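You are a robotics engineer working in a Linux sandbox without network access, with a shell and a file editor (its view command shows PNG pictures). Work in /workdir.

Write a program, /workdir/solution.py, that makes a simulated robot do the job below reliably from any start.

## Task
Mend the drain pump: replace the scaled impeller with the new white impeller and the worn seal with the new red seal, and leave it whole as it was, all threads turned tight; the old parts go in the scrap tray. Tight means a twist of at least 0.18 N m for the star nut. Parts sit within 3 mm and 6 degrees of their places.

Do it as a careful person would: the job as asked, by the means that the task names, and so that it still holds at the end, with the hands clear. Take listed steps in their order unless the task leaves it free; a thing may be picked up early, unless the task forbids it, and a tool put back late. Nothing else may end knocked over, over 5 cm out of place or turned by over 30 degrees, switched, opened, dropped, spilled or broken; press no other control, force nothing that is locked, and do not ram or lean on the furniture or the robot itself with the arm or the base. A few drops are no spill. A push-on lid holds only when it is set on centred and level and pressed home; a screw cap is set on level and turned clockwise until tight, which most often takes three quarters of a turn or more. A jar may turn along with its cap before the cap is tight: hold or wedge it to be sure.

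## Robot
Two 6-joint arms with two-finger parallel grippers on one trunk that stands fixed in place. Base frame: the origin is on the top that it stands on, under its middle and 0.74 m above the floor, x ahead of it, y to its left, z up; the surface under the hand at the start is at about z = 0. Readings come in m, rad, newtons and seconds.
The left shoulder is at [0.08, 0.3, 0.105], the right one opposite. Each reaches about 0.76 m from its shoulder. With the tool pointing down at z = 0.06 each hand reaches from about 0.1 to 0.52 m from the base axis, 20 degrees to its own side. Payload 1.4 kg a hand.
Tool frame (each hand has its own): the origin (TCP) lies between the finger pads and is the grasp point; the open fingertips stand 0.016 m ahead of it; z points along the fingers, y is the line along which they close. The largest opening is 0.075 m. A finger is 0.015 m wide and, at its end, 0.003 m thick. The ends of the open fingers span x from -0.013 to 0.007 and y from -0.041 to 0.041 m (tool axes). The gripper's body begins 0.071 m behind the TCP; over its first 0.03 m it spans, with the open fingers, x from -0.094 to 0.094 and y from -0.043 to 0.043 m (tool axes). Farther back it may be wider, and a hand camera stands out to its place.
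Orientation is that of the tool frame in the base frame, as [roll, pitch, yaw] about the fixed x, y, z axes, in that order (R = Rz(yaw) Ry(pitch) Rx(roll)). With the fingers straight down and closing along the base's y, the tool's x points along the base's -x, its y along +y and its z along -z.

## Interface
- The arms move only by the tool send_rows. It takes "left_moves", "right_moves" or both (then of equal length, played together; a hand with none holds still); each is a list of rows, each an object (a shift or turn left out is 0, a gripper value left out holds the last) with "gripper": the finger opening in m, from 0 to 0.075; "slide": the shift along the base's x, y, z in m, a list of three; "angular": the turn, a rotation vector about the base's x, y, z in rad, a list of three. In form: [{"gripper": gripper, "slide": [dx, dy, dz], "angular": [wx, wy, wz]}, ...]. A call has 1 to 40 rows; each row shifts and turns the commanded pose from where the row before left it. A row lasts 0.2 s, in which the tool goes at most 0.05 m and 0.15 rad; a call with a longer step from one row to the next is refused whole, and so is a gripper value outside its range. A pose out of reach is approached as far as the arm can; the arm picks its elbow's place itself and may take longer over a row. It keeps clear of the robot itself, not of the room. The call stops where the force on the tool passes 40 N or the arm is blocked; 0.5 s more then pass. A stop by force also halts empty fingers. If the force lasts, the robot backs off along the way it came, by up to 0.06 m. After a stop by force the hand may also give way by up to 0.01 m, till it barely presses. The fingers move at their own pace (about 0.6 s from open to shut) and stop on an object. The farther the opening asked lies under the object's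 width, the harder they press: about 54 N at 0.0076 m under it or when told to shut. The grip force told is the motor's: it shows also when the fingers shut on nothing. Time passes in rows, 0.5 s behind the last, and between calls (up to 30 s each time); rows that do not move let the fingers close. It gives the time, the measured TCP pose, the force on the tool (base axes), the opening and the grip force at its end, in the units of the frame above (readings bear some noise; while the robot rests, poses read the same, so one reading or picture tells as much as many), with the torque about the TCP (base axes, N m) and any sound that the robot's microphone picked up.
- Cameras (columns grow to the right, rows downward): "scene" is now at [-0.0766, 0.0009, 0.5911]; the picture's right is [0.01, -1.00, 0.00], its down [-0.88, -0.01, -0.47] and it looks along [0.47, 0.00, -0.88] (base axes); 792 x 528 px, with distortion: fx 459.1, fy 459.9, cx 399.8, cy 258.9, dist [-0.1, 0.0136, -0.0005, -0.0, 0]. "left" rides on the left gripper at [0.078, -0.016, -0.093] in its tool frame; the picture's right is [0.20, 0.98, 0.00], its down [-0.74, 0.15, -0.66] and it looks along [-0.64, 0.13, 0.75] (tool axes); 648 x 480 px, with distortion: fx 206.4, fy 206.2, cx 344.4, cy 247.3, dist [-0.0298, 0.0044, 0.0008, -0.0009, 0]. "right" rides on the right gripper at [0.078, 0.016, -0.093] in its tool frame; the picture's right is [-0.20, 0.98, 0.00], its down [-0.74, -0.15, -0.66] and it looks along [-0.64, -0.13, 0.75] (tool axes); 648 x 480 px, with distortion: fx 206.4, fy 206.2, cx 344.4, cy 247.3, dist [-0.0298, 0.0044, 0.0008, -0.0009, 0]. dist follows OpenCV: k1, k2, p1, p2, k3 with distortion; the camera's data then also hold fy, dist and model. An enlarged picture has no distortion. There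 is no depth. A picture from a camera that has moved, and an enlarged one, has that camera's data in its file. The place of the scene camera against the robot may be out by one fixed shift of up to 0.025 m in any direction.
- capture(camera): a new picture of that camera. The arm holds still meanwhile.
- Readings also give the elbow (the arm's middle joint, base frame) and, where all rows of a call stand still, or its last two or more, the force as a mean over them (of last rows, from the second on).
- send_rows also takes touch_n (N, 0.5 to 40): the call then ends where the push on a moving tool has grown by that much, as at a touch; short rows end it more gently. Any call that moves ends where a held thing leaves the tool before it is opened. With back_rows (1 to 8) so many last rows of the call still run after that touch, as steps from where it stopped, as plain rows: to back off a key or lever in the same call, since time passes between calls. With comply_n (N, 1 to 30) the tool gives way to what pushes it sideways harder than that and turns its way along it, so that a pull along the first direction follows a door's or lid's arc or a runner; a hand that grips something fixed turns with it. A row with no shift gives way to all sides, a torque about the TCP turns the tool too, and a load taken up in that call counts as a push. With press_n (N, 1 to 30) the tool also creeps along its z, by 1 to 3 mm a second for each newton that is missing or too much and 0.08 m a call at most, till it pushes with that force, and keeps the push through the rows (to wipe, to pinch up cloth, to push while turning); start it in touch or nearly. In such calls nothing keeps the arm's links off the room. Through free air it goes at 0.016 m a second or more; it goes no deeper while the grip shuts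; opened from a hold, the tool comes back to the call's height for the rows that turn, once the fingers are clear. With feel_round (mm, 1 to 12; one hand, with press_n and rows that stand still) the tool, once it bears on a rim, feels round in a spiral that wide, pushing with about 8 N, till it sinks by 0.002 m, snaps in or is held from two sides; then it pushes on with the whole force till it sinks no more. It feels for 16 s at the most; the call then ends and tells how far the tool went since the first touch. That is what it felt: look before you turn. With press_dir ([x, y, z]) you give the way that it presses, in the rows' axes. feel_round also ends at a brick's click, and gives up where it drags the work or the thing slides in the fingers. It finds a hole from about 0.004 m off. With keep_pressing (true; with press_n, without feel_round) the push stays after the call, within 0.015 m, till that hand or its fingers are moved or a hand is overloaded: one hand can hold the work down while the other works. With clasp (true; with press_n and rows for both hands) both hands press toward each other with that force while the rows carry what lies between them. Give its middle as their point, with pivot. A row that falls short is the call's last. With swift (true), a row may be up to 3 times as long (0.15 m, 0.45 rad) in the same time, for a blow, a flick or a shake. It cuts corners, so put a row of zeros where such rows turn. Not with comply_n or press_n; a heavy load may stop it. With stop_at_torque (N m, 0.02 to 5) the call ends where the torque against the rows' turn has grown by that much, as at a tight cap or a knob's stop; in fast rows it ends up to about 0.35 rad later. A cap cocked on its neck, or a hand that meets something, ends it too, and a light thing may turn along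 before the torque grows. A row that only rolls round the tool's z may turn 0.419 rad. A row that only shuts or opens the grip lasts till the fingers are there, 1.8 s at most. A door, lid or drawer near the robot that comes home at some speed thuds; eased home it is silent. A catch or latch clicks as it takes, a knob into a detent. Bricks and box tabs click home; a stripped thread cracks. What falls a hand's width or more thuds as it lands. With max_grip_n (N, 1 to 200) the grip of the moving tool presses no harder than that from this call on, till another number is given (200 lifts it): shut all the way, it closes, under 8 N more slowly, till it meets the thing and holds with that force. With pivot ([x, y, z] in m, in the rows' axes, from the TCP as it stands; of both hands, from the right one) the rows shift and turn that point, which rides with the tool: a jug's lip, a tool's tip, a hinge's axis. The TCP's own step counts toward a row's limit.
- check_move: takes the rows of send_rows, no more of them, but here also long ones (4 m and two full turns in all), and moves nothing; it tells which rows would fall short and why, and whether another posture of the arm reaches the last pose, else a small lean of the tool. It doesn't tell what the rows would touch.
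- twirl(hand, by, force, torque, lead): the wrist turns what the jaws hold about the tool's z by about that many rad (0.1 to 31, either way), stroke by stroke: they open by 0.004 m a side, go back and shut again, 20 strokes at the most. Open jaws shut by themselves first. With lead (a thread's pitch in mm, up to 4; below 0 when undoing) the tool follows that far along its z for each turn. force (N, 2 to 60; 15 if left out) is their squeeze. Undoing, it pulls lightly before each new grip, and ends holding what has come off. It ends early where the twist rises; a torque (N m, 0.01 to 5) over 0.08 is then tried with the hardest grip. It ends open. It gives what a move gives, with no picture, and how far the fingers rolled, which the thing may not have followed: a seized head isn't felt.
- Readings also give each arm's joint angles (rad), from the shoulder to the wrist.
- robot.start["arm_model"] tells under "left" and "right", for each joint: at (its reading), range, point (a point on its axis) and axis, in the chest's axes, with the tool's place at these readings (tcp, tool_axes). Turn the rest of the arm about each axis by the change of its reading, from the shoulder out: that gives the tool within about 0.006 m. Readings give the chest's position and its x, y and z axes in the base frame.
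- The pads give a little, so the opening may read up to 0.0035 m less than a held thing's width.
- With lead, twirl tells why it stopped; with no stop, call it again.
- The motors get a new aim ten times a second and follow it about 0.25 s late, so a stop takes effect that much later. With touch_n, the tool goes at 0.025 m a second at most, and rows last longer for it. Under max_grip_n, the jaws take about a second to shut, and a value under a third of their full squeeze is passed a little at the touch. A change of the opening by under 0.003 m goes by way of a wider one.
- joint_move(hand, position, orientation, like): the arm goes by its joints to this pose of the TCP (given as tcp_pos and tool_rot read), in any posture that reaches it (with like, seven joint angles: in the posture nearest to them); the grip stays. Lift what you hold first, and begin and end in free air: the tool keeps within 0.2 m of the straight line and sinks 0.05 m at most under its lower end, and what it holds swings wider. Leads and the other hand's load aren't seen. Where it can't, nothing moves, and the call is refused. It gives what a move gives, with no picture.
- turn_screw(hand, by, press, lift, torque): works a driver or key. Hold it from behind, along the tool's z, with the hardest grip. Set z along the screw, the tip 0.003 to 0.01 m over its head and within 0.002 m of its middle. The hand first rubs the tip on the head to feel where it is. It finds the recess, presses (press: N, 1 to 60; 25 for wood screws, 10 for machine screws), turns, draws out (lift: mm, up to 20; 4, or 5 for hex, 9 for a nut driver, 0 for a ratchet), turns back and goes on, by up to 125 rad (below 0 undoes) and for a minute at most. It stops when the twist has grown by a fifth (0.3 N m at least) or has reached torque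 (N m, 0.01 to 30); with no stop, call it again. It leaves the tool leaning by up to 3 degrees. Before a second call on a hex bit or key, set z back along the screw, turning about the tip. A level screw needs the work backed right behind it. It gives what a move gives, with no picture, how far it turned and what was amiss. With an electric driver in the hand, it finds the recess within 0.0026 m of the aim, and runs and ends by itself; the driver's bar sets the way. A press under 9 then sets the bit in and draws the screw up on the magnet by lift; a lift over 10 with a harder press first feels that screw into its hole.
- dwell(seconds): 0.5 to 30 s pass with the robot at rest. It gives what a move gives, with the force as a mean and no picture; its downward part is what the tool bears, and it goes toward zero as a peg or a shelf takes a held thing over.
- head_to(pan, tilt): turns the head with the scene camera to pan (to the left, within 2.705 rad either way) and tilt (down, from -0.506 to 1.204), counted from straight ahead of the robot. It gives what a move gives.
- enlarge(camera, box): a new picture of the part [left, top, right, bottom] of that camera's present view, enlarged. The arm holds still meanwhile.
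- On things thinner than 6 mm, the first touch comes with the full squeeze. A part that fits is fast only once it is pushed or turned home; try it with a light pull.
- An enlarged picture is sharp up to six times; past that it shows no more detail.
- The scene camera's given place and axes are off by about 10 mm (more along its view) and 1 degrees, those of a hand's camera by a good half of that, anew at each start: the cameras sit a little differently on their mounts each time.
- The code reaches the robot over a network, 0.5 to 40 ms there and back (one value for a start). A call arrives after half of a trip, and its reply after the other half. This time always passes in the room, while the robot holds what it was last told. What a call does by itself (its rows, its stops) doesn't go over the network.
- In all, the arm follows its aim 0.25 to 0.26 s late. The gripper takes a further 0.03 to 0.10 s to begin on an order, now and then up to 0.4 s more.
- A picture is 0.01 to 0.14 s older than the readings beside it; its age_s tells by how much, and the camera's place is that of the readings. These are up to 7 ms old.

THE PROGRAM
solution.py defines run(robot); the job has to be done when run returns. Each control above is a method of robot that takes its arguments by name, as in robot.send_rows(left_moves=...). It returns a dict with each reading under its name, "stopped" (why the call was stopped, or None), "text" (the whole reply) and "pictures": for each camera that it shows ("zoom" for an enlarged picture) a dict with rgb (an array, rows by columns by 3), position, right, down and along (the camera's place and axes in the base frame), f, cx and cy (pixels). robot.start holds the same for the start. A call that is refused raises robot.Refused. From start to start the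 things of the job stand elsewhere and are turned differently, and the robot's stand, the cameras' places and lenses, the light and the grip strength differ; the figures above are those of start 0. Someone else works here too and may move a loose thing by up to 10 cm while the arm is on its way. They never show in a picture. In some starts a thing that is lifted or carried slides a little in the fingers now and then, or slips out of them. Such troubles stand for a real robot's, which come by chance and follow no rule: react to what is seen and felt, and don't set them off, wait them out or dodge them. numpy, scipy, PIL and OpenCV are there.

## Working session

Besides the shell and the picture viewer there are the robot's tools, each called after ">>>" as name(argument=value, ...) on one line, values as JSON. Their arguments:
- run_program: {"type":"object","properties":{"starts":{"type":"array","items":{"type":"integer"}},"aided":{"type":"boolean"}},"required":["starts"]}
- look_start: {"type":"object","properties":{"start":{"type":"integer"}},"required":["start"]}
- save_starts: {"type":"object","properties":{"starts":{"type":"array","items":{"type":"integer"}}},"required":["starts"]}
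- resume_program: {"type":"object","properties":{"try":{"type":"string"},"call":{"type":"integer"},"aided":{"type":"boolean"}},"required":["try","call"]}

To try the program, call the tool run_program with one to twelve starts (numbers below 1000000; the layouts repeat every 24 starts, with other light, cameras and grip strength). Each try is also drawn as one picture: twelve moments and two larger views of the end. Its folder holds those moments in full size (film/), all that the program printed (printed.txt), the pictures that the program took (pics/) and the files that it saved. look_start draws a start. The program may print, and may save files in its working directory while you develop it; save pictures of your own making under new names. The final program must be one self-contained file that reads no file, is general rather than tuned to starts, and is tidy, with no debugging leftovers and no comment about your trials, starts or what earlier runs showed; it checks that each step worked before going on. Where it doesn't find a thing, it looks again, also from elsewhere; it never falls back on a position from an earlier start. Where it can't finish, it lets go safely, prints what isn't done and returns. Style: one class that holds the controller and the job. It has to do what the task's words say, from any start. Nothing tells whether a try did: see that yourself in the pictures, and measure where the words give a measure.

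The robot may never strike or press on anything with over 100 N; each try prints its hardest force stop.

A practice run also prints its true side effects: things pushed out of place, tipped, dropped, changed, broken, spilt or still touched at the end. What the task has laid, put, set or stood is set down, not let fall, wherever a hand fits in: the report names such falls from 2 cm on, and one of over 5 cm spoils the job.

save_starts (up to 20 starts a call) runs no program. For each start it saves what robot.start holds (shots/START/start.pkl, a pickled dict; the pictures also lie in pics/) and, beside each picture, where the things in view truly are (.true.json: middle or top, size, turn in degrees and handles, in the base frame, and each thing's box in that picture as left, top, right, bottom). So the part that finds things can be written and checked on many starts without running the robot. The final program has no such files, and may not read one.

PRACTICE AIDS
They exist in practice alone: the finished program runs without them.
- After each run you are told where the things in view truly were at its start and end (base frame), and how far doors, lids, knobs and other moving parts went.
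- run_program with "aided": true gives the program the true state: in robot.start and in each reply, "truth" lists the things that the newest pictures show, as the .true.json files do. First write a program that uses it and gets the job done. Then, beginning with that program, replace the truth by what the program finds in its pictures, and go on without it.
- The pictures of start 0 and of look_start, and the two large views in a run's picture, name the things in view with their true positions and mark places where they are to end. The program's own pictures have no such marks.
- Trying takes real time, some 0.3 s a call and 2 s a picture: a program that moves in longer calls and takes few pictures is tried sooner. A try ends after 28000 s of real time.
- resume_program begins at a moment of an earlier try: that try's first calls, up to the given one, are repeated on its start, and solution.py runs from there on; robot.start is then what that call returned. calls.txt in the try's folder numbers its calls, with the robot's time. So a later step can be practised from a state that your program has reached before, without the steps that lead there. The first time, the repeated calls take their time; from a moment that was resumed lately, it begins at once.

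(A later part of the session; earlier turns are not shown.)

```bash
cd /workdir && sed -n 1,400p src/e_job.py
```

```text
# ---------------------------------------------------------------- the job

HANDS = ("left", "right")
TRAVEL_HEIGHT = 185.0
GRIP_FORCE, FIRM_GRIP_FORCE = 25, 50
SNUG, TIGHT = 0.15, 0.35  # N m; a nut counts as tight from 0.18
STROKE = 2.0  # the wrist rolls this far to either side
EASY_ROLL = 0.4  # near the middle of its roll the wrist reaches highest
PITCH = 1.0
CELL = 4.0
MAP_X, MAP_Y = np.arange(-100, 620, CELL), np.arange(-820, 820, CELL)


class PumpRepair:
    """Both arms' controller and the job. LookupError asks for another try at a step, RuntimeError ends the job."""

    def __init__(self, robot):
        self.robot = robot
        self.reading = dict(robot.start)
        self.lenses = {name: {k: v for k, v in picture.items() if k != "rgb"} | {"size": picture["rgb"].shape[1::-1]}
                       for name, picture in robot.start["pictures"].items()}
        self.arms = {hand: arm_from(robot.start, hand) for hand in HANDS}
        self.command = {hand: self.reckoned(hand) for hand in HANDS}
        # What each arm's own reckoning is off by: six joint angles, then a shift.
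        self.error = {hand: np.zeros(9) for hand in HANDS}
        self.doubt = {hand: np.diag([0.03] * 6 + [3.0] * 3) ** 2 for hand in HANDS}
        self.eye = {}
        self.table = {}
        self.scene_fix = np.eye(4)
        self.pump = None
        self.where = {}
        self.fitted = NUTS + ["clamp ring", "housing", "worn seal", "scaled impeller"]
        self.free = np.zeros((len(MAP_X), len(MAP_Y)), bool)
        self.tall = None
        self.hand = self.main = None
        self.held = self.grasp = self.dropped = None
        self.fallen = set()

    # ------------------------------------------------------------ moving

    def reckoned(self, hand):
        rotation = Rotation.from_euler("xyz", self.reading[hand + "_tool_rot"]).as_matrix()
        return pose(np.array(self.reading[hand + "_tcp_pos"]) * 1e3, rotation)

    def to_true(self, hand, reckoned):
        arm, error = self.arms[hand], self.error[hand]
        return pose(error[6:]) @ forward(arm, joints_for(arm, reckoned)[0] + error[:6])[0]

    def motor_angles(self, hand, tool):
        """What the joints read when the tool truly is at a pose, and whether there is such a posture."""
        error = self.error[hand]
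        joints, found = joints_for(self.arms[hand], pose(-error[6:]) @ tool)
        return joints - error[:6], found

    def to_reckoned(self, hand, tool):
        return forward(self.arms[hand], self.motor_angles(hand, tool)[0])[0]

    def tool(self):
        return self.to_true(self.hand, self.reckoned(self.hand))

    def aim(self):
        return self.to_true(self.hand, self.command[self.hand])

    def width(self):
        return self.reading[self.hand + "_gripper_width"] * 1e3

    def room(self, hand, tool):
        """The least angle left to any joint's limit; negative for a pose out of reach."""
        (joints, found), (low, high) = self.motor_angles(hand, tool), self.arms[hand]["range"].T
        return np.minimum(joints - low, high - joints).min() if found else -1.0

    def rows(self, steps):
        """Rows for steps that are poses, or finger openings."""
        rows, last = [], self.command[self.hand]
        for step in steps:
            if np.isscalar(step):
                rows.append({"gripper": step / 1e3})
            else:
                step = self.to_reckoned(self.hand, step)
                rows.append({"slide": ((step[:3, 3] - last[:3, 3]) / 1e3).tolist(),
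                             "angular": turn_of(step[:3, :3] @ last[:3, :3].T).tolist()})
                last = step
        return rows, last

    def play(self, steps, **options):
        """Run the steps; gives the reason if the robot stopped short."""
        hand = self.hand
        for first in range(0, len(steps), 40):
            rows, last = self.rows(steps[first:first + 40])
            reply = self.robot.send_rows(**{hand + "_moves": rows}, **options)
            self.reading.update(reply)
            short = reply["stopped"] or ("out of reach" in reply["text"] or "would meet" in reply["text"]) and "out of reach"
            self.command[hand] = self.reckoned(hand) if short else last
            if short:
                self.note("short", short, reply["text"].split("\n")[-1])  #D
            if "left the tool" in str(short) or self.held and self.width() < PARTS[self.held][0]["width"] - 7:
                if self.held:
                    self.where[self.held] = self.tool() @ self.grasp
                    self.fallen.add(self.held)
                    self.dropped, self.held = self.held, None
                raise LookupError("a part slipped out of the fingers")
            if short:
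                return short
        return None

    def move(self, goal, length=8.0):
        stopped = self.play(between(self.aim(), goal, length) + [goal])
        if stopped:
            raise LookupError(f"the {self.hand} arm was stopped: {stopped}")

    def lag(self):
        """How far the hand stands above its command, as it does when something bears it."""
        return self.tool()[2, 3] - self.aim()[2, 3]

    def lower(self, depth):
        """Go down in short steps until something bears the hand, and leave a light pressure; tells whether it does."""
        heights = [self.tool()[2, 3]]
        for _ in range(int(depth // 3) + 3):
            self.play([raised(self.aim(), -3)])
            heights.append(self.tool()[2, 3])
            if len(heights) > 2 and heights[-3] - heights[-1] < 2 and self.lag() > 7.5:
                self.play([raised(self.aim(), self.lag() - 5)])
                return True
        return False

    def squeeze(self, name, force=GRIP_FORCE):
        """Close the fingers on a part and make sure that it is between them."""
        self.play([0], max_grip_n=force)
        if abs(self.width() - PARTS[name][0]["width"]) > 3:
            raise LookupError(f"the fingers missed the {name}")

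    def release(self, opening):
        self.held = None
        self.play([opening])

    def eased(self, hand, tool):
        """The pose, leaning and then shifted outward as far as the wrist needs to get there."""
        arm = self.arms[hand]
        for _ in range(12):
            excess = self.motor_angles(hand, tool)[0][3] - arm["range"][3, 1] + 0.04
            if excess < 0.005:
                break
            position, wrist = tool[:3, 3].copy(), wrist_of(arm, tool)
            outward = position[:2] - arm["points"][0, :2]
            if wrist[1] > -0.2 or np.linalg.norm(outward) > 210:
                wrist[1] -= min(0.8 * excess, 0.08)
            else:
                position[:2] += unit(outward) * 300 * excess
            tool = tool_at(arm, position, wrist)
        return tool

    def rise(self, height, length=8.0):
        self.move(self.eased(self.hand, raised(self.aim(), height)), length)

    def route(self, hand, start, goal):
        """Straight up, across above everything and round the mast and the arm's foot, then straight down."""
        arm, foot = self.arms[hand], self.arms[hand]["points"][0, :2]
        tops = [raised(end, max(0, TRAVEL_HEIGHT - end[2, 3])) for end in (start, goal)]
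        first, last = (np.r_[top[:3, 3], wrist_of(arm, top)] for top in tops)
        angles, bow, across = [bearing(arm, end) for end in (first, last)], np.zeros(6), []
        if np.ptp(angles) > 2.5:
            bow[:2] = foot + 150 * np.array([np.cos(np.mean(angles)), np.sin(np.mean(angles))]) - (first + last)[:2] / 2
        for t in np.linspace(0, 1, int(max(np.abs(last - first) / (25, 25, 25, 0.2, 0.2, 0.2))) + 2):
            point = first + t * (last - first) + bow * np.sin(np.pi * t)
            for centre, keep in ((np.zeros(2), 150), (foot, 210)):
                keep = min(keep, *(np.linalg.norm(end[:2] - centre) + 300 * u for end, u in ((first, t), (last, 1 - t))))
                point[:2] = centre + unit(point[:2] - centre) * max(keep, np.linalg.norm(point[:2] - centre))
            across.append(tool_at(arm, point[:3], point[3:]))
        corners = between(start, tops[0], 22)[:-1] + across + across[-1:] + between(tops[1], goal, 22)
        corners = [start] + [self.eased(hand, corner) for corner in corners]
        return [step for pair in zip(corners, corners[1:]) for step in between(*pair, 38)]

    def travel(self, goal, opening=None):
        for _ in range(3):
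            steps = self.route(self.hand, self.aim(), goal)
            if opening is not None:
                steps.insert(int(np.argmax([step[2, 3] > TRAVEL_HEIGHT - 1 for step in steps])) + 1, opening)
            stopped = self.play(steps + steps[-1:] * 2)
            if stopped != "out of reach":
                break
        if stopped:
            raise LookupError(f"the {self.hand} arm was stopped: {stopped}")
        if self.lag() > 10 and self.reading[self.hand + "_ft_force"][2] > 8:
            raise LookupError(f"the {self.hand} hand has come down on something")
        self.take_up_slack(0.7)

    def take_up_slack(self, share):
        """Follow the robot's own command, which shows in where the hand comes to rest in free air."""
        gap = twist_of(inverse(self.command[self.hand]) @ self.reckoned(self.hand))
        if np.linalg.norm(gap[:3]) > 8 or np.linalg.norm(gap[3:]) > 0.06:
            self.note("slack", gap)  #D
            share = 1.0
        self.command[self.hand] = self.command[self.hand] @ twist(share * gap)

    def allowed(self, goal):
        """Whether the arm can go to a pose without meeting the robot itself."""
        steps = self.route(self.hand, self.aim(), goal)[::-3][::-1]
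        reply = self.robot.check_move(**{self.hand + "_moves": self.rows(steps[-40:])[0]})
        self.note("allowed", reply["text"][:150]) if "short" in reply["text"] else None  #D
        return "fall short" not in reply["text"]

    def perch(self, hand, outward, radius=250.0, lean=0.25):
        """A pose above the table, at a bearing that is counted away from the other arm."""
        arm = self.arms[hand]
        angle = outward if hand == "left" else -outward
        position = arm["points"][0, :2] + radius * np.array([np.cos(angle), np.sin(angle)])
        return tool_at(arm, np.r_[position, TRAVEL_HEIGHT], (0, -lean, 0))

    def over_pump(self, short):
        """A perch from which the hand sees the pump, short of it by so much."""
        arm, side = self.arms[self.hand], 1 if self.hand == "left" else -1
        reach = np.linalg.norm(self.pump[:2, 3] - arm["points"][0, :2])
        return self.perch(self.hand, side * bearing(arm, self.pump[:3, 3]), max(reach - short, 170), 0.15)

    def rest(self):
        self.travel(self.perch(self.hand, 1.0), 75)

    def use(self, hand):
        """Put the arm that worked last aside and get this one ready."""
        if self.hand not in (None, hand):
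            self.rest()
        self.hand = hand
        if hand not in self.eye:
            self.calibrate()

    # ------------------------------------------------------------ seeing

    def picture(self, camera, window=None, tag=""):
        window = [0, 0, *self.lenses[camera]["size"]] if window is None else window
        self.robot.tag = tag  #D
        view = view_of(self.robot.enlarge(camera=camera, box=[int(edge) for edge in window])["pictures"]["zoom"])
        if camera not in self.table:
            self.table[camera] = table_tint(view["rgb"])
        view["name"], view["table"], view["fingers"] = camera, self.table[camera], []
        if camera == "scene":
            view["camera"] = view["camera"] @ self.scene_fix
        elif camera in self.eye:
            view["camera"] = self.tool() @ inverse(self.eye[camera])
            view["fingers"] = [(finger_solids(self.width()), self.eye[camera])]
        return view

    def close_up(self, camera, points, tag=""):
        """An enlarged picture of the part of a camera's view that holds these points, given in its own frame."""
        lens = self.lenses[camera]
        size, points = np.array(lens["size"]), points[points[:, 2] > 20]
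        if len(points) == 0:
            return self.picture(camera, None, tag)
        pixels = (points[:, :2] / points[:, 2:] * lens["f"] + (lens["cx"], lens["cy"])).clip(0, size)
        half = size * np.clip(((np.ptp(pixels, axis=0) + 24) / size).max(), 0.22, 1) / 2
        middle = ((pixels.min(0) + pixels.max(0)) / 2).clip(half, size - half)
        return self.picture(camera, np.r_[middle - half, middle + half], tag)

    def look_at(self, points, tag=""):
        return self.close_up(self.hand, apply(self.eye[self.hand] @ inverse(self.tool()), points), tag)

    def hiders(self, view, but, camera=None):
        """All that may hide a thing in a picture, as solids with their poses in the camera's frame."""
        into = inverse(view["camera"] if camera is None else camera)
        others = [(PARTS[name][0]["solids"], into @ self.where[name]) for name in self.fitted if name != but]
        if but != "pump":
            others.append((PUMP["solids"], into @ self.pump))
        if self.held not in (None, but) and view["fingers"]:
            others.append((PARTS[self.held][0]["solids"], self.eye[self.hand] @ self.grasp))
        return others + view["fingers"]

    def calibrate(self):
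        """Find where the hand's camera truly sits, by the fingers, and how far the arm is off, by the pump."""
        hand, arm = self.hand, self.arms[self.hand]
        toward = bearing(arm, self.pump[:3, 3]) * (1 if hand == "left" else -1)
        for outward in (toward + 0.7, toward + 1.2, 1.0, 0.0):
            self.travel(self.perch(hand, outward, 220, 0.2), 75)
            view = self.picture(hand, [170, 170, 540, 444], "finger")
            fingers, given = finger_shape(hand, self.width()), inverse(view["camera"]) @ self.reckoned(hand)
            edges = visible_edges(view, fingers, given, ())
            steps = np.arange(-15, 15.1, 1.5)
            shifts = np.stack(np.meshgrid(steps, steps, steps), -1).reshape(-1, 3)
            support = edge_support(view, project(view, apply(given, edges[:, None, :3] + shifts)),
                                   drawn(view, edges, given)[1], 3.0)
            guesses = [given @ pose(shifts[k]) for k in np.argsort(-support)[:5]]
            eye, share, _ = best_fit(view, fingers, guesses, (), [10] * 3 + [0.005] * 3)
            self.note("eye", share, twist_of(inverse(given) @ eye))  #D
            if share > 0.75:
                break
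        else:
            raise RuntimeError(f"the {hand} camera does not show its fingers")
        self.eye[hand] = eye
        sightings = 0
        for short, roll in ((30, 0.0), (-20, 0.9), (-20, -0.9), (60, 0.0), (0, 0.0)):
            self.travel(self.over_pump(short) @ upright((0, 0, 0), roll))
            view = self.picture(hand, tag="calib")
            if self.sight_pump(view, lost=sightings == 0):
                self.map_table(view)
                sightings += 1
            if sightings == 3:
                return
        raise RuntimeError(f"the {hand} camera does not find the pump")

    def sight_pump(self, view, lost=False):
        """Place the camera by the pump in its picture, and learn from that how far the arm is off."""
        hand, arm, error = self.hand, self.arms[self.hand], self.error[self.hand]
        placed = inverse(view["camera"]) @ self.pump
        spread, share = [20] * 3 + [0.06] * 3, 0
        for span in (70,) if lost else (0, 30):
            others = self.hiders(view, "pump")
            tries = [(z, a) for z in (-10, 0, 10) for a in np.arange(-3, 4) * 0.04] if lost else [(0, 0)]
            guesses = [placed @ upright((0, 0, z), a) for z, a in tries]
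            fit = best_fit(view, PUMP, slide(view, PUMP, guesses, others, span, 6) if span else guesses, others, spread)
            if fit[1] > 0:
                others = self.hiders(view, "pump", self.pump @ inverse(fit[0]))
                seen, share, covariance = refine(view, PUMP, fit[0], others, spread, reaches=(4, 3, 2, 2))
            if share > 0.7:
                break
        if share < 0.6:
            self.note("pump not seen", share)  #D
            return False
        view["camera"] = self.pump @ inverse(seen)
        self.doubt[hand] += np.diag([0.0015] * 6 + [0.5] * 3) ** 2
        joints, before = joints_for(arm, self.reckoned(hand))[0], error.copy()
        for _ in range(2):
            tool, points, axes = forward(arm, joints + error[:6])
            miss = twist_of(inverse(self.pump) @ view["camera"] @ self.eye[hand] @ inverse(pose(error[6:]) @ tool) @ self.pump)
            self.note("pump q%.2f" % share, "miss", miss * [1, 1, 1, 57, 57, 57]) if _ == 0 else None  #D
            jacobian = np.c_[np.r_[np.cross(axes, self.pump[:3, 3] - points), np.eye(3)] @ self.pump[:3, :3],
                             np.r_[axes, np.zeros((3, 3))] @ self.pump[:3, :3]].T
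            noise = covariance + np.diag([0.4] * 3 + [0.002] * 3) ** 2
            gain = self.doubt[hand] @ jacobian.T @ np.linalg.inv(jacobian @ self.doubt[hand] @ jacobian.T + noise)
            error[:] = before + gain @ (miss + jacobian @ (error - before))
        self.doubt[hand] -= gain @ jacobian @ self.doubt[hand]
        return True

    def look_at_pump(self, tag="pump"):
        """A picture of the pump and the fingers, with the camera placed by the pump."""
        points = np.vstack([apply(self.pump, PUMP["curves"][:, :3]), apply(self.tool(), around(32, 0, 8))])
        for view in (lambda: self.look_at(points, tag), lambda: self.picture(self.hand, tag=tag)):
            view = view()
            if self.sight_pump(view):
                return view
        raise LookupError("the pump is not in sight")

    def sight_part(self, view, name, expected, spread, span=0):
        """Fit a part near its expected pose; gives its pose and the share of its edges that were met."""
        part, others = PARTS[name][0], self.hiders(view, name)
        placed, period = inverse(view["camera"]) @ expected, part["period"]
        spread = [spread[0]] * 2 + [spread[1]] + [spread[2]] * 2 + [1.0]
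        guesses = [placed @ upright((0, 0, 0), a) for a in (np.arange(4) * period / 4 if 0 < period < 2 else [0])]
        if span:
            guesses += slide(view, part, [guess @ pose((0, 0, z)) for guess in guesses for z in (-5, 0, 5)], others, span, 4)
        fits = [best_fit(view, part, guesses, others, spread, placed)]
        if period and part is not TRAY and fits[0][1] > 0.2:
            turned = best_turn(view, part, fits[0][0], others, period / 2 if span or period < 2 else 0.3)
            placed = placed @ upright((0, 0, 0), yaw_of(inverse(placed) @ turned))
            fits.append(refine(view, part, turned, others, spread, placed))
        fit = max(fits, key=lambda fit: fit[1])
        if 0.2 < fit[1] < 0.75:
            guesses = slide(view, part, [fit[0] @ pose((0, 0, z)) for z in (-3, 0, 3)], others, 12, 3)
            fit = max(fit, best_fit(view, part, guesses, others, spread, placed), key=lambda fit: fit[1])
        return view["camera"] @ fit[0], fit[1]

    def sight_held(self):
        """Measure how the part sits in the fingers."""
        view = self.close_up(self.hand, apply(self.eye[self.hand] @ self.grasp, self.extent(self.held)), "held")
        tool = self.tool()
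        seen, share = self.sight_part(view, self.held, tool @ self.grasp, (1.5, 1.5, 0.015))
        for tilt in (0.0, 0.25, -0.25, 0.5, -0.5):
            if share < 0.7:
                swung = pose((0, 0, PINCH), turn([0, tilt, 0])) @ pose((0, 0, -PINCH))
                fit = self.sight_part(view, self.held, tool @ swung @ self.grasp, (6, 6, 0.15), 40)
                seen, share = fit if fit[1] > share + 0.1 else (seen, share)
        self.note("held q%.2f" % share, "moved", twist_of(inverse(self.grasp) @ inverse(tool) @ seen) * [1, 1, 1, 57, 57, 57])  #D
        if share > 0.5:
            self.grasp = inverse(tool) @ seen

    def held_over_pump(self):
        """Where the held part is, measured against the pump."""
        camera = self.look_at_pump("align")["camera"]
        self.sight_held()
        return camera @ self.eye[self.hand] @ self.grasp

    def sight_loose(self, name):
        """Measure closely a loose part that is about where it is thought to be; tells whether it is."""
        view = self.look_at(apply(self.where[name], self.extent(name)), "pick")
        seen, share = self.sight_part(view, name, self.where[name], (5, 4, 0.1 if name in self.fallen else 0.015), 24)
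        self.note("standing q%.2f" % share, twist_of(inverse(self.where[name]) @ seen) * [1, 1, 1, 57, 57, 57])  #D
        if share > 0.45:
            self.where[name] = settled(seen)
        return share > 0.45

    def extent(self, name):
        """Points that span a part, with a margin."""
        return np.vstack([PARTS[name][0]["points"] + shift for shift in around(4, 0, 4)])

    def spot(self, view, name, middle, half):
        """Look for a loose thing by its colours and edges; gives how sure that is, and its pose."""
        part, found = PARTS[name][0], [(0.0, None)]
        levels = () if name in self.fallen else (SPARE_BLOCK_HEIGHT, 0.0) if name == "red seal" else (0.0,)
        spots = [spot for level in levels for spot in colour_spots(view, part, level, middle, half, 8)]
        spots = sorted((spot for spot in spots if self.has_room(name, spot[1])), key=lambda spot: -spot[0])
        for colours, where in spots[:4 * len(levels)]:
            if colours > 0.35:
                seen, share = self.sight_part(view, name, where, (15, 5, 0.02), 12)
```

```bash
cd /workdir && sed -n 400,760p src/e_job.py
```

```text
                seen, share = self.sight_part(view, name, where, (15, 5, 0.02), 12)
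                if self.has_room(name, seen):
                    found.append((colours * share, settled(seen)))
        if max(merit for merit, _ in found) < 0.5 and self.tall is not None and part is not TRAY:
            found += self.spot_fallen(view, name)
        merit, where = max(found, key=lambda item: item[0])
        if merit and name in self.where and not (tipped(where) or tipped(self.where[name])):
            where = nearest_turn(part, where, self.where[name]) if part["period"] > 2 else where
        return merit, where

    def has_room(self, name, where):
        """Whether a thing could stand at a place: off the pump, and not where one of its kind is known to be."""
        on_pump = distance_to(apply(inverse(self.pump), [(*where[:2, 3], 6)]), PUMP["solids"])[0] < 0
        return not on_pump and all(np.linalg.norm(place[:2, 3] - where[:2, 3]) > 24 for other, place in self.where.items()
                                   if other != name and PARTS[other][0] is PARTS[name][0])

    def ground_in(self, view, name):
        """The map's cells, on the table, the pump's plate or the tray, and what a picture shows of each:
        1 if a thing covers it that is not accounted for, -1 if it is bare, else 0."""
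        cells = patch(MAP_X, MAP_Y, 0).reshape(*self.free.shape, 3)
        known, bare = self.free & (self.tall > 0), colour_at(view, colour_map(view, "table"), cells)
        for where, half, level, colour in ((self.pump @ pose((-5, 0, 0)), (82, 82), 12.5, "pale"),
                                           (self.where["scrap tray"], (79, 54), 4.5, "yellow")):
            inside = (np.abs(apply(inverse(where), cells)[..., :2]) < half).all(-1)
            cells[inside, 2], known[inside] = level, True
            bare[inside] = colour_at(view, colour_map(view, colour), cells[inside])
        into = inverse(view["camera"])
        points = apply(into, cells)
        known &= (points[..., 2] > 20) & (np.abs(project(view, points) / view["size"] - 0.5) < 0.495).all(-1)
        strange = known & (bare < 0.3)
        loose = [(PARTS[other][0]["solids"], into @ where) for other, where in self.where.items()
                 if other != name and other not in self.fitted]
        for solids, placed in self.hiders(view, name) + loose + [(STAND_SOLIDS, into)] * (view["name"] != "scene"):
            lifted = apply(inverse(placed) @ into, cells[strange] + (0, 0, 3))
            strange[strange] = ~hidden(lifted, inverse(placed)[:3, 3], solids, -2)
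        return cells, strange.astype(np.float32) - (known & (bare >= 0.3))

    def spot_fallen(self, view, name):
        """Look for a part that may lie in any way, wherever its colour covers ground that should be bare."""
        part, (cells, covered) = PARTS[name][0], self.ground_in(view, name)
        own = (covered > 0) & (colour_at(view, colour_map(view, OLD_COLOURS.get(name, part["colour"])), cells) > 0.4)
        labels = cv2.connectedComponents(cv2.dilate(own.astype(np.uint8), np.ones((3, 3))))[1] * own
        sizes, reach, blots, found = np.bincount(labels.ravel()), 30, [], []
        for label in np.flatnonzero((sizes > 8) & (sizes < 600)):
            i, j = np.rint(np.argwhere(labels == label).mean(0)).astype(int)
            steps = CELL * np.arange(-reach, reach + 1)
            square = patch(MAP_X[i] + steps, MAP_Y[j] + steps, np.median(cells[labels == label, 2]))
            blots.append(ways_to_lie(part, view["camera"][:3, 3], square.reshape(len(steps), -1, 3),
                                     np.pad(covered, reach)[i:i + len(steps), j:j + len(steps)]))
        for ways in sorted((ways for ways in blots if ways and ways[0][0] > 0.4), key=lambda ways: -ways[0][0])[:3]:
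            closer = self.close_up(view["name"], apply(inverse(view["camera"]) @ ways[0][1], 1.3 * self.extent(name)), "fallen")
            for agreement, where in ways:
                seen, share = self.sight_part(closer, name, where, (5, 4, 0.12), 24)
                self.note("  way %.2f q%.2f lean %.2f>%.2f" % (agreement, share, lean_of(where), lean_of(seen)), seen[:3, 3]) if share > 0.5 else None  #D
                found.append((share * max(agreement, 0) ** 0.5, settled(seen)))
        return found

    def map_table(self, view):
        """Mark where a picture shows the bare table."""
        self.free |= colour_at(view, colour_map(view, "table"), patch(MAP_X, MAP_Y, 0).reshape(*self.free.shape, 3)) > 0.5

    def find_pump(self):
        """Place the scene camera by the arms' base plates, then find the pump in its picture."""
        view = self.picture("scene", tag="scene")
        given = inverse(view["camera"])
        guesses = slide(view, STAND, [given @ pose((0, 0, z)) for z in (-25, -12, 0, 12, 25)], (), 40, 3)
        placed, share, _ = best_fit(view, STAND, guesses, (), [20] * 3 + [0.02] * 3)
        self.note("stand", share, twist_of(view["camera"] @ placed))  #D
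        view["camera"] = inverse(placed) if share > 0.5 else view["camera"]
        best, dark = (0.0, None), colour_map(view, "dark")
        for _, where in colour_spots(view, PUMP, 0, (200, 0), (250, 600), 8):
            placed = inverse(view["camera"]) @ where
            others = [(PARTS[name][0]["solids"], placed @ PARTS[name][1]) for name in self.fitted]
            guesses = slide(view, PUMP, [placed @ pose((0, 0, z)) for z in (-20, 0, 20)], others, 8, 1)
            placed, share, _ = best_fit(view, PUMP, guesses, others, (30, 30, 10, 0.015, 0.015, 0.2), placed)
            heads = np.array([apply(view["camera"] @ placed @ PARTS[name][1], NUT["marks"]) for name in NUTS])
            best = max(best, (share * colour_at(view, dark, heads).mean(), placed), key=lambda item: item[0])
        if best[0] < 0.35:
            return None
        seen = view["camera"] @ best[1]
        self.pump = upright((*seen[:2, 3], 0), yaw_of(seen))
        self.note("pump", best[0], twist_of(seen) * [1, 1, 1, 57, 57, 57])  #D
        self.where = {name: self.pump @ PARTS[name][1] for name in self.fitted}
        view["camera"] = self.pump @ inverse(best[1])
        self.scene_fix = self.scene_fix @ given @ view["camera"]
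        return view

    def views(self):
        """Pictures of the whole table from one place after another."""
        yield self.picture("scene", tag="scene")
        for hand in (self.hand, *(other for other in HANDS if other != self.hand)):
            self.use(hand)
            for outward, radius in ((-1.0, 220), (-0.6, 330), (-0.1, 200), (0.9, 200), (1.7, 200), (-1.7, 200)):
                self.travel(self.perch(hand, outward, radius), 75)
                yield self.picture(hand, tag="sweep")

    def search(self, names, views):
        """Find loose things anywhere on the table, taking no more pictures than needed."""
        sure = dict.fromkeys(names, 0.0)
        for view in views:
            self.map_table(view)
            for name in names:
                if sure[name] < 0.55:
                    merit, where = self.spot(view, name, (200, 0), (280, 720))
                    self.note("search", name, merit, None if where is None else where[:3, 3])  #D
                    if merit > max(sure[name], 0.4 if name in self.fallen else 0.3):
                        sure[name], self.where[name] = merit, where
            if min(sure.values()) >= 0.55:
                return
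        for name in names:
            if not sure[name]:
                raise RuntimeError(f"the {name} is nowhere to be seen")

    def survey(self):
        """Find the pump, the spares and the tray, and map the table round them."""
        for attempt, pan in enumerate((None, None, 0.5, -0.5)):
            if pan is not None:
                self.reading.update(self.robot.head_to(pan=pan, tilt=1.05))
            first = self.find_pump()
            for self.hand in HANDS if attempt == 0 else ():
                self.rest()
            if first is not None:
                break
        else:
            raise RuntimeError("the pump is nowhere to be seen")
        self.hand = None
        views = [first, self.picture("scene", tag="scene")]
        self.main = min(HANDS, key=lambda hand: np.linalg.norm(self.arms[hand]["points"][0] - self.pump[:3, 3]))
        self.use(self.main)
        for outward in (0.0, 0.9):
            self.travel(self.perch(self.main, outward, 200))
            views.append(self.picture(self.main, tag="sweep"))
        for view in views:
            self.map_table(view)
        self.search(["white impeller", "red seal", "scrap tray"], (view for some in (views, self.views()) for view in some))
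        self.map_tall_things()

    def map_tall_things(self):
        """Whatever is neither table nor a known low thing counts as tall; keeps signed distances from its border."""
        def disc(size):
            return cv2.getStructuringElement(cv2.MORPH_ELLIPSE, (size, size))

        cells = patch(MAP_X, MAP_Y, 0)
        low = (cells[:, 0] < -20) | (np.abs(cells[:, 0] - 50) < 70) & (np.abs(np.abs(cells[:, 1]) - 300) < 115)
        for where, half in [(pose(), 75), (self.pump, 105), (self.where["scrap tray"], (100, 75)),
                            (self.where["red seal"], 40), (self.where["white impeller"], 30)]:
            low |= (np.abs(apply(inverse(where), cells)[:, :2]) < half).all(1)
        table = cv2.morphologyEx(self.free.astype(np.uint8), cv2.MORPH_OPEN, disc(11))
        rest = ((table == 0) & ~low.reshape(table.shape)).astype(np.uint8)
        tall = rest & cv2.dilate(cv2.morphologyEx(rest, cv2.MORPH_OPEN, disc(23)), disc(13))
        self.tall = CELL * (cv2.distanceTransform(1 - tall, cv2.DIST_L2, 5) - cv2.distanceTransform(tall, cv2.DIST_L2, 5))

    # ------------------------------------------------------------ planning

    def on_map(self, grid, points):
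        return sample(grid, ((points[..., 1::-1] - (MAP_Y[0], MAP_X[0])) / CELL))[..., 0]

    def merit(self, hand, tool, name, rise):
        """How good a tool pose is for handling a part: in reach up to rise above it, and clear of all else."""
        room = self.room(hand, tool)
        room = min(room, self.room(hand, raised(tool, rise))) if room > 0.05 else room
        if room < 0.05:
            return -np.inf
        gripper = gripper_points(PARTS[name][0]["opening"])
        points = apply(tool, gripper)
        things = [(PARTS[other][0]["solids"], where) for other, where in self.where.items() if other != name]
        gaps = [distance_to(apply(inverse(where), points), solids) for solids, where in things + [(PUMP["solids"], self.pump)]
                if np.linalg.norm(where[:2, 3] - tool[:2, 3]) < 230]
        gaps.append(np.where(gripper[:, 2] < -30, points[:, 2] - 4, 1e3))
        if np.min(gaps) < -4:
            return -np.inf
        outside = self.on_map(self.tall, points) - 8
        gaps += [distance_to(points, STAND_SOLIDS) - 10, np.maximum(outside, (points[:, 2] - 95 + 1.5 * outside) / 1.8)]
        gap = np.min(gaps, axis=0)
        crowding = np.log1p(np.exp((8 - gap.clip(-20)) / 4).sum())
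        return -4 * crowding + 3 * min(gap.min(), 0) - 1.5 * abs(wrist_of(self.arms[hand], tool)[2]) - 20 * max(0, 0.15 - room)

    def placings(self, hand, name, grasp, goal, rise):
        """The ways to bring a part, held thus, to a goal: (merit, tool pose), best first."""
        part = PARTS[name][0]
        yaws = np.arange(0, 6.2, part["period"] if part["period"] > 2 and not tipped(self.where[name]) else 0.17)
        tools = [goal @ upright((0, 0, 0), yaw) @ inverse(footing(part, grasp)) for yaw in yaws]
        ways = [(self.merit(hand, tool, name, rise) - 6 * (part is RING and k > 0), tool) for k, tool in enumerate(tools)
                if abs(wrist_of(self.arms[hand], tool)[2]) < 2.1]
        return sorted((way for way in ways if np.isfinite(way[0])), key=lambda way: -way[0])

    def rise_for(self, name, at_pump):
        return PARTS[name][0]["entry"] + 8 if at_pump else 30

    def grips(self, hand, name):
        """The tool poses in which a hand might take a part, each with its tilt."""
        part, where = PARTS[name][0], self.where[name]
        yaws = bearing(self.arms[hand], where[:3, 3]) + np.linspace(-2, 2, 25)
        if on_its_side(where):
            yaws = heading_of(where) + np.array([0, np.pi])
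        tilts = np.arange(-7, 8) * 0.105 if tipped(where) else (0.0, 0.1, 0.2, 0.3, 0.4)
        return [(tilt, grip_pose(part, where, yaw, tilt)) for tilt in tilts for yaw in yaws]

    def plan_grip(self, name, goal):
        """Choose the hand and the tool pose to take a part with; if it can be done, such that it then reaches goal.
        A part that has fallen over and is to be fitted is taken such that it can be stood up."""
        part, where, options, onward = PARTS[name][0], self.where[name], [], {}
        for hand in HANDS:
            for tilt, tool in self.grips(hand, name):
                grasp = inverse(tool) @ where
                merit = self.merit(hand, tool, name, self.rise_for(name, name in self.fitted)) - 2 * (hand != self.hand)
                if not np.isfinite(merit):
                    continue
                if tipped(where) and name not in OLD_COLOURS:
                    ground = footing(part, grasp)
                    merit -= 150 * lean_of(inverse(ground) @ grasp) + 20 * (tilt ** 2 + lean_of(ground @ pose(rotation=DOWN)) ** 2)
                elif goal is None or part is NUT:
                    merit -= 25 * tilt + 100 * (hand != self.main or part is NUT and tilt > 0)
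                else:
                    key = hand, tilt, part["period"] > 2 and len(options), tipped(where) and len(options)
                    if key not in onward:
                        onward[key] = self.placings(hand, name, grasp, goal, self.rise_for(name, name not in self.fitted))
                    merit += (onward[key][0][0] if onward[key] else -200) - 25 * abs(tilt)
                options.append((merit, hand, tool))
        for merit, hand, tool in sorted(options, key=lambda option: -option[0])[:60]:
            self.use(hand)
            if self.allowed(tool):
                self.note("plan", name, hand, "%.1f" % merit, wrist_of(self.arms[hand], tool))  #D
                return tool
        raise RuntimeError(f"the {name} is out of reach")

    def parking_places(self, name):
        """Free places on the table for the held part: (its pose there, tool pose), best first."""
        part, free = PARTS[name][0], self.free & (self.tall > 25)
        for other, where in self.where.items():
            if other != name and other not in self.fitted and "body" in PARTS[other][0]:
                body = apply(where, PARTS[other][0]["body"])[:, 1::-1]
                corners = cv2.convexHull(np.rint((body - (MAP_Y[0], MAP_X[0])) / CELL).astype(np.int32))
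                free &= cv2.fillConvexPoly(np.zeros(free.shape, np.uint8), corners, 1) == 0
        space = CELL * cv2.distanceTransform(free.astype(np.uint8), cv2.DIST_L2, 5)
        spots = patch(MAP_X[::3], MAP_Y[::3], 0)
        reach = np.array([np.linalg.norm(spots[:, :2] - self.arms[hand]["points"][0, :2], axis=1) for hand in (self.hand, self.main)])
        usable = (reach.min(0) > 170) & (reach.max(0) < 410) & (spots[:, 0] > 60)
        spots, reach = spots[usable], reach.max(0)[usable]
        options = []
        for yaw in np.arange(0, 6.2, 0.5) if part["period"] > 2 else [0.0]:
            gap = self.on_map(space, spots[:, None] + spun(part["body"], [yaw])).min(1)
            away = np.linalg.norm(spots - self.pump[:3, 3], axis=1)
            score = np.minimum(gap, 30) + 0.2 * np.minimum(gap, 45) - 0.03 * away - 0.04 * np.abs(reach - 280)
            options += [(score[k], spots[k], yaw) for k in np.argsort(-score)[:200] if gap[k] > 10]
        places, tried = [], []
        for score, spot, yaw in sorted(options, key=lambda option: -option[0]):
            if len(places) < 12 and all(np.linalg.norm(spot - s) > 25 or abs(yaw - y) > 0.6 for s, y in tried):
                tried.append((spot, yaw))
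                where = upright(spot, yaw)
                ways = self.placings(self.hand, name, self.grasp, where, 30)
                places += [(score + merit, tool @ footing(part, self.grasp), tool) for merit, tool in ways[:1]]
        return [place[1:] for place in sorted(places, key=lambda place: -place[0])]

    # ------------------------------------------------------------ taking and putting

    def correct(self, have, want):
        """Move the hand by what lies between a measured pose and the wanted one."""
        goal, flip = want @ inverse(have) @ self.aim(), pose(rotation=DOWN)
        if lean_of(goal @ flip) > max(0.55, lean_of(self.aim() @ flip) + 0.1) or self.room(self.hand, goal) < -0.01:
            raise LookupError("the hand cannot get into place")
        self.move(goal)

    def take(self, name, goal=None):
        """Get a part into the fingers, wherever it is."""
        if self.dropped == name:
            self.find_dropped(name)
        if name not in self.fitted:
            self.take_from_table(name, goal)
        elif name in NUTS:
            self.unscrew(name)
        else:
            self.take_from_pump(name, goal)

    def take_to_fit(self, name):
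        """Take a part the right way up; one that has fallen over is first stood on its foot."""
        for _ in range(5):
            self.take(name, self.pump @ PARTS[name][1])
            if not tipped(self.where[name]):
                return
            self.park()
        raise RuntimeError(f"the {name} cannot be stood up")

    def take_from_pump(self, name, goal):
        tool = self.plan_grip(name, goal)
        self.travel(raised(tool, 30), PARTS[name][0]["opening"])
        self.look_at_pump()
        self.move(tool)
        have = self.look_at_pump()["camera"] @ self.eye[self.hand]
        if np.linalg.norm(have[:3, 3] - tool[:3, 3]) > 2:
            self.correct(have, tool)
        self.squeeze(name)
        self.lift_off(name, self.rise_for(name, True))

    def lift_off(self, name, rise):
        """Raise the gripped part clear of where it sat and see that it has come along."""
        self.held, self.grasp = name, inverse(self.tool()) @ self.where[name]
        if name in self.fitted:
            self.fitted.remove(name)
        self.rise(rise, 4)
        self.sight_held()

    def relocate(self, name):
        """Find a loose thing again from above; tells whether it is still about where it was."""
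        part, old = PARTS[name][0], self.where[name]
        merit, where = self.spot(self.picture(self.hand, tag="spot"), name, old[:2, 3], (140, 140))
        self.note("relocate", name, merit, None if where is None else where[:3, 3] - old[:3, 3], self.true(name))  #D
        if merit < 0.45:
            self.search([name], self.views())
            return False
        self.where[name], shift = where, shift_of(part, old, where)
        return (np.linalg.norm(apply(shift, old[:3, 3])[:2] - old[:2, 3]) < 20 and abs(yaw_of(shift)) < 0.3
                and abs(lean_of(where) - lean_of(old)) < 0.3)

    def find_dropped(self, name):
        """Find a part that has slipped from the fingers: it may have fallen into its seat, or anywhere round about."""
        if np.linalg.norm(self.where[name][:2, 3] - self.pump[:2, 3]) < 160:
            self.use(self.main)
            self.travel(self.over_pump(30), 75)
            seen, share = self.sight_fitted(name, self.seat_for(name, self.where[name]))
            self.note("fallen on seat", share, self.off_seat(name, seen), self.true(name))  #D
            if share > 0.6:
                self.where[name], self.dropped = seen, None
                return self.fitted.append(name)
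        self.relocate(name)
        self.dropped = None

    def take_from_table(self, name, goal):
        part = PARTS[name][0]
        for _ in range(5):
            tool, planned = self.plan_grip(name, goal), self.where[name]
            self.travel(raised(tool, 70), part["opening"])
            if self.relocate(name):
                break
        else:
            raise LookupError(f"the {name} does not stay in one place")
        on_part = shift_of(part, planned, self.where[name]) @ tool
        for height in (30, 0):
            self.move(self.eased(self.hand, raised(on_part, height)))
            if not self.sight_loose(name):
                raise LookupError(f"the {name} is not where it was")
            on_part = shift_of(part, planned, self.where[name]) @ tool
        if np.linalg.norm(on_part[:3, 3] - self.tool()[:3, 3]) > 1.5:
            self.correct(self.tool(), on_part)
        if part is SEAL and planned[2, 3] < 14:
            self.lower(9)
        self.squeeze(name)
        self.lift_off(name, 30)

    def set_down(self, where):
        """Lower the held part until it is borne, let go and draw back."""
        name, part = self.held, PARTS[self.held][0]
        ground = footing(part, self.grasp)
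        self.move(raised(upright(where[:3, 3], yaw_of(nearest_turn(part, where, self.tool() @ ground))) @ inverse(ground), 9))
        if not self.lower(30):
            raise LookupError(f"nothing bears the {name}")
        place = self.tool() @ ground
        if min(place[2, 3], self.tool()[2, 3] - FINGERTIP) > where[2, 3] + 8:
            self.free[np.hypot(*np.ix_(MAP_X - where[0, 3], MAP_Y - where[1, 3])) < 30] = False
            raise LookupError(f"something is in the way of the {name}")
        self.note("set down", name, place[:3, 3], "lag %.1f" % self.lag(), self.reading[self.hand + "_ft_force"])  #D
```

```bash
cd /workdir && sed -n 760,1061p src/e_job.py
```

```text
        self.note("set down", name, place[:3, 3], "lag %.1f" % self.lag(), self.reading[self.hand + "_ft_force"])  #D
        self.where[name] = settled(upright((*place[:2, 3], where[2, 3]), yaw_of(place)) @ inverse(ground) @ self.grasp)
        self.move(raised(self.aim(), self.lag() - 1))
        self.release(part["opening"])
        self.rise(30)

    def place_is_free(self, where):
        """Look at the table under the held part, and put on the map whatever stands there."""
        cells = patch(MAP_X, MAP_Y, 0)
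        body = apply(where, np.vstack([PARTS[self.held][0]["body"] * (scale, scale, 0) for scale in (0.3, 0.7, 1)]))
        near = np.flatnonzero(np.linalg.norm(cells - where[:3, 3], axis=1) < 90)
        near = near[np.linalg.norm(cells[near, None] - body, axis=2).min(1) < 10]
        view = self.look_at(cells[near], "park")
        points = apply(inverse(view["camera"]), cells[near])
        taken = colour_at(view, colour_map(view, "table"), cells[near]) < 0.2
        for solids, placed in self.hiders(view, None) + [(PARTS[self.held][0]["solids"], self.eye[self.hand] @ self.grasp)]:
            taken &= ~hidden(apply(inverse(placed), points), inverse(placed)[:3, 3], solids, -4)
        self.note("place taken", taken.sum(), len(taken))  #D
        if taken.sum() > 5:
            self.free.flat[near[taken]] = False
        return taken.sum() <= 5

    def park(self):
        name = self.held
        for _ in range(5):
            where, tool = next((place for place in self.parking_places(name) if self.allowed(place[1])), (None, None))
            if where is None:
                break
            self.note("park", name, where[:3, 3], wrist_of(self.arms[self.hand], tool))  #D
            self.travel(raised(tool, 70))
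            self.sight_held()
            if self.place_is_free(where):
                self.set_down(where)
                if not self.sight_loose(name):
                    self.rise(40)
                    self.relocate(name)
                return
        raise RuntimeError(f"there is no free place for the {name}")

    def tray_place(self, name):
        tray = self.where["scrap tray"]
        return upright((*tray[:2, 3], 4), wrapped(yaw_of(tray), np.pi)) @ pose((30 if name == "worn seal" else -35, 0, 0))

    def put_in_tray(self):
        name = self.held
        for _ in range(4):
            ways = self.placings(self.hand, name, self.grasp, self.tray_place(name), 30)
            tool = next((tool for _, tool in ways[:12] if self.allowed(tool)), None)
            if tool is None:
                break
            place = self.tray_place(name)
            self.travel(raised(tool, 110))
            if self.relocate("scrap tray"):
                self.sight_held()
                self.move(raised(tool, 45), 15)
                if self.sight_loose("scrap tray"):
                    return self.set_down(min((self.tray_place(other) for other in ("worn seal", None)),
                                             key=lambda where: np.linalg.norm(where[:3, 3] - place[:3, 3])))
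        raise LookupError(f"the {name} cannot be brought to the tray")

    # ------------------------------------------------------------ fitting

    def off_seat(self, name, seen):
        """How far a part is from its seat: sideways, upward, and the larger of its lean and its wrong turn."""
        gap = twist_of(inverse(self.seat_for(name, seen)) @ seen)
        return np.linalg.norm(gap[:2]), gap[2], max(np.linalg.norm(gap[3:5]), abs(gap[5]))

    def seat_for(self, name, seen):
        return nearest_turn(PARTS[name][0], self.pump @ PARTS[name][1], seen)

    def line_up(self, height):
        """Bring the held part over its seat, by what the pictures show."""
        name = self.held
        for attempt in range(8):
            seen = self.held_over_pump()
            aside, above, askew = self.off_seat(name, seen)
            self.note("line up %.1f" % height, twist_of(inverse(self.seat_for(name, seen)) @ seen) * [1, 1, 1, 57, 57, 57])  #D
            if aside < 0.8 + 0.15 * attempt and abs(above - height) < 2.5 and askew < 0.015 + 0.003 * attempt:
                return
            self.correct(seen, raised(self.seat_for(name, seen), height))

    def insert(self, depth):
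        """Lower the held part onto the pump until it is no more than depth above its seat."""
        name = self.held
        part, seat = PARTS[name]
        if part is NUT:
            straight = self.hand == self.main and lean_of(self.grasp @ pose(rotation=DOWN)) < 0.09
            ways = [(0, self.on_stud(name, 0, EASY_ROLL))] if straight else []
        else:
            ways = self.placings(self.hand, name, self.grasp, self.pump @ seat, self.rise_for(name, True))
        tool = next((tool for _, tool in ways[:12] if self.allowed(tool)), None)
        if tool is None:
            raise LookupError(f"the {name} cannot be brought to the pump in this grip")
        self.travel(raised(tool, part["entry"] + 12))
        for _ in range(3):
            self.line_up(part["entry"] + 3)
            for attempt in range(3):
                self.lower(part["entry"] + 15)
                seen = self.held_over_pump()
                aside, above, askew = self.off_seat(name, seen)
                self.note("inserted", name, "aside %.1f above %.1f askew %.1f" % (aside, above, askew * 57), self.reading[self.hand + "_ft_force"])  #D
                if above < depth + 1.3 and aside < 2.2 and askew < 0.06:
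                    return
                if attempt < 2:
                    self.wiggle(3 + attempt)
            self.rise(self.lag() + part["entry"] + 4 - above, 4)
        raise LookupError(f"the {name} does not go home")

    def wiggle(self, radius):
        """Circle the hand, pressing as it is, so that a part which has caught on an edge slips in."""
        aim = self.aim()
        angles = np.linspace(0, 4 * np.pi, 25)
        sizes = radius * np.sin(angles / 4)
        self.play([pose((r * np.cos(a), r * np.sin(a), 0)) @ aim @ upright((0, 0, 0), 0.008 * r * np.sin(1.5 * a))
                   for a, r in zip(angles, sizes)] + [raised(aim, 4)])

    def fit(self, name):
        """Put a part into its seat, let go and see that it stays there."""
        part, seat = PARTS[name]
        self.take_to_fit(name)
        self.insert(0)
        self.move(pose(self.tool()[:3, 3] - (0, 0, 1), self.aim()[:3, :3]))
        self.release(part["opening"])
        self.fitted.append(name)
        self.where[name] = self.pump @ seat
        self.rise(30)
        seen, share = self.sight_fitted(name, self.where[name])
        aside, above, askew = self.off_seat(name, seen)
        self.note("fitted", name, "q%.2f aside %.1f above %.1f askew %.1f" % (share, aside, above, askew * 57), self.true(name))  #D
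        if share < 0.5 or aside > 2.4 or above > 2 or askew > 0.085:
            self.where[name] = seen if share > 0.5 else self.where[name]
            raise LookupError(f"the {name} does not sit in its seat")

    def sight_fitted(self, name, expected):
        """Measure closely a part on the pump, against the pump."""
        camera = self.look_at_pump("fitted")["camera"]
        view = self.look_at(apply(expected, self.extent(name)), "part")
        view["camera"] = camera
        fit = self.sight_part(view, name, expected, (1.5, 2, 0.03))
        if fit[1] < 0.7:
            fit = max(fit, self.sight_part(view, name, expected, (4, 6, 0.15), 24), key=lambda item: item[1])
        return fit

    # ------------------------------------------------------------ the nuts

    def on_stud(self, name, height, roll):
        """The tool round a nut that is height above its seat."""
        position = (self.pump @ PARTS[name][1])[:3, 3] + (0, 0, NUT["grip"] + height)
        return tool_at(self.arms[self.hand], position, (0, 0, roll)) @ pose((NUT["behind"], 0, 0))

    def swing(self, name, height, last, step, lead=0.0):
        """Poses round a nut from the present roll to the last, rising by lead with each turn."""
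        first = wrist_of(self.arms[self.hand], self.aim())[2]
        return [self.on_stud(name, height + lead * (roll - first) / (2 * np.pi), roll)
                for roll in np.linspace(first, last, int(abs(last - first) / step) + 2)[1:]]

    def nut_height(self, name, expected):
        seen, share = self.sight_fitted(name, raised(self.pump @ PARTS[name][1], expected))
        aside, above, askew = self.off_seat(name, seen)
        self.note("nut q%.2f aside %.1f above %.1f askew %.1f" % (share, aside, above, askew * 57), self.true(name))  #D
        if share < 0.5 or aside > 4:
            raise LookupError(f"the {name} is not on its stud")
        self.where[name] = raised(self.pump @ PARTS[name][1], above)
        return above

    def straddle(self, name):
        """Bring the open fingers round a nut on its stud; gives the nut's height above its seat."""
        self.use(self.main)
        self.travel(self.on_stud(name, 30, EASY_ROLL), NUT["opening"])
        height = self.nut_height(name, self.off_seat(name, self.where[name])[1])
        self.move(self.on_stud(name, height, EASY_ROLL))
        self.look_at_pump()
        self.move(self.on_stud(name, height, EASY_ROLL))
        return height

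    def roll_to(self, name, height, roll):
        """Let go of a nut and roll the fingers round it."""
        self.play([36] + self.swing(name, height, roll, 0.36), swift=True)
        self.take_up_slack(0.4)

    def pull_frees(self):
        """Pull lightly at the gripped nut; it stays up if it is off the thread."""
        aim, before = self.aim(), self.tool()[2, 3]
        self.move(raised(aim, 10), 3)
        self.note("pull %.1f" % (self.tool()[2, 3] - before), self.reading[self.hand + "_ft_force"])  #D
        if self.tool()[2, 3] - before > 3.5:
            return True
        self.move(aim, 3)
        return False

    def unscrew(self, name):
        height = self.straddle(name)
        for stroke in range(30):
            last = STROKE if height < 5.1 else EASY_ROLL
            self.roll_to(name, height, -STROKE)
            self.squeeze(name, GRIP_FORCE if stroke else FIRM_GRIP_FORCE)
            self.play(self.swing(name, height, last, 0.4 if stroke else 0.2, PITCH), swift=True)
            height = min(height + PITCH * (last + STROKE) / (2 * np.pi), 7.0)
            if last == EASY_ROLL and self.pull_frees():
                self.where[name] = self.tool() @ pose((-NUT["behind"], 0, NUT["grip"]), DOWN)
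                return self.lift_off(name, 12)
        raise RuntimeError(f"the {name} does not come off")

    def screw_on(self, name):
        """Set a nut on its stud and run it down until it is snug."""
        if name in self.fitted and self.dropped != name:
            height = self.straddle(name)
        else:
            self.take_to_fit(name)
            self.insert(6.5)
            height, self.held = 6.5, None
            self.fitted.append(name)
            self.where[name] = raised(self.pump @ PARTS[name][1], height)
        for stroke in range(24):
            self.squeeze(name)
            rows = self.swing(name, height - 3, -STROKE, 0.29 if stroke else 0.14, PITCH)
            stopped = self.play(rows, swift=True, stop_at_torque=SNUG if height < 1.5 else 2 * SNUG)
            self.note("stroke", stroke, bool(stopped), self.reading[self.hand + "_ft_force"], self.reading[self.hand + "_moment"]) if stopped else None  #D
            height = max(height - PITCH * STROKE / np.pi, 0)
            if stopped or stroke % 3 == 2:
                self.roll_to(name, height, EASY_ROLL)
                height = self.nut_height(name, height)
                if stopped and height < 1.2:
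                    return self.rise(30)
            self.roll_to(name, height, STROKE)
        self.unscrew(name)
        raise LookupError(f"the {name} does not run down its thread")

    def tighten(self, name):
        """Turn a nut slowly, in a firm grip, until it resists with well over the twist that counts as tight."""
        height = self.straddle(name)
        self.roll_to(name, height, 1.0)
        self.squeeze(name, FIRM_GRIP_FORCE)
        stopped = self.play(self.swing(name, height, -1.0, 0.052), stop_at_torque=TIGHT)
        self.note("tighten", bool(stopped), "roll %.2f" % wrist_of(self.arms[self.hand], self.aim())[2], self.reading[self.hand + "_moment"])  #D
        self.release(NUT["opening"])
        self.rise(30)
        if "torque" not in str(stopped) or self.nut_height(name, 0) > 1.2:
            raise LookupError(f"the {name} is not tight")

    # ------------------------------------------------------------ the whole job

    def take_off(self, name):
        if name in self.fitted or self.dropped == name:
            self.take(name)
            self.park()

    def scrap(self, name):
        self.take(name, self.tray_place(name))
        self.put_in_tray()

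    def get_clear(self):
        """After a mishap, set down what is still held and bring the hand up, empty and open."""
        if self.held:
            self.park()
        else:
            self.play([max(self.width() + 12, 30) if self.width() < 63 else 75])
        self.travel(raised(self.aim(), max(0, TRAVEL_HEIGHT - self.aim()[2, 3])), 75)

    def steps(self):
        return ([("look the bench over", self.survey)]
                + [(f"take off the {name}", self.take_off, name) for name in NUTS + ["clamp ring", "housing"]]
                + [(f"scrap the {name}", self.scrap, name) for name in ("worn seal", "scaled impeller")]
                + [(f"fit the {name}", self.fit, name) for name in ("white impeller", "red seal", "housing", "clamp ring")]
                + [(f"screw on the {name}", self.screw_on, name) for name in NUTS]
                + [(f"tighten the {name}", self.tighten, name) for name in NUTS]
                + [("clear the hands", self.rest)])

    def persist(self, step, *arguments):
        """Do a step, getting clear and beginning it again after each mishap."""
        for attempt in range(6):
            try:
                if attempt:
                    self.get_clear()
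                return step(*arguments)
            except (LookupError, self.robot.Refused) as mishap:
                self.note("MISHAP", repr(mishap), self.true(None))  #D
                self.bug(mishap)  #D
                reason = mishap
        raise RuntimeError(reason)

    def work(self):
        steps = self.steps()
        try:
            while steps:
                if self.skip(steps[0][0]):  #D
                    steps.pop(0)  #D
                    continue  #D
                self.persist(*steps[0][1:])
                steps.pop(0)
        except RuntimeError as reason:
            self.note("GIVE UP", reason)  #D
            print(f"Stopped because {reason}. Not done: {', '.join(step[0] for step in steps)}.")
            try:
                self.get_clear()
                self.rest()
            except (LookupError, RuntimeError, self.robot.Refused) as reason:
                print(f"The hand could not be cleared: {reason}.")


def run(robot):
    PumpRepair(robot).work()
```

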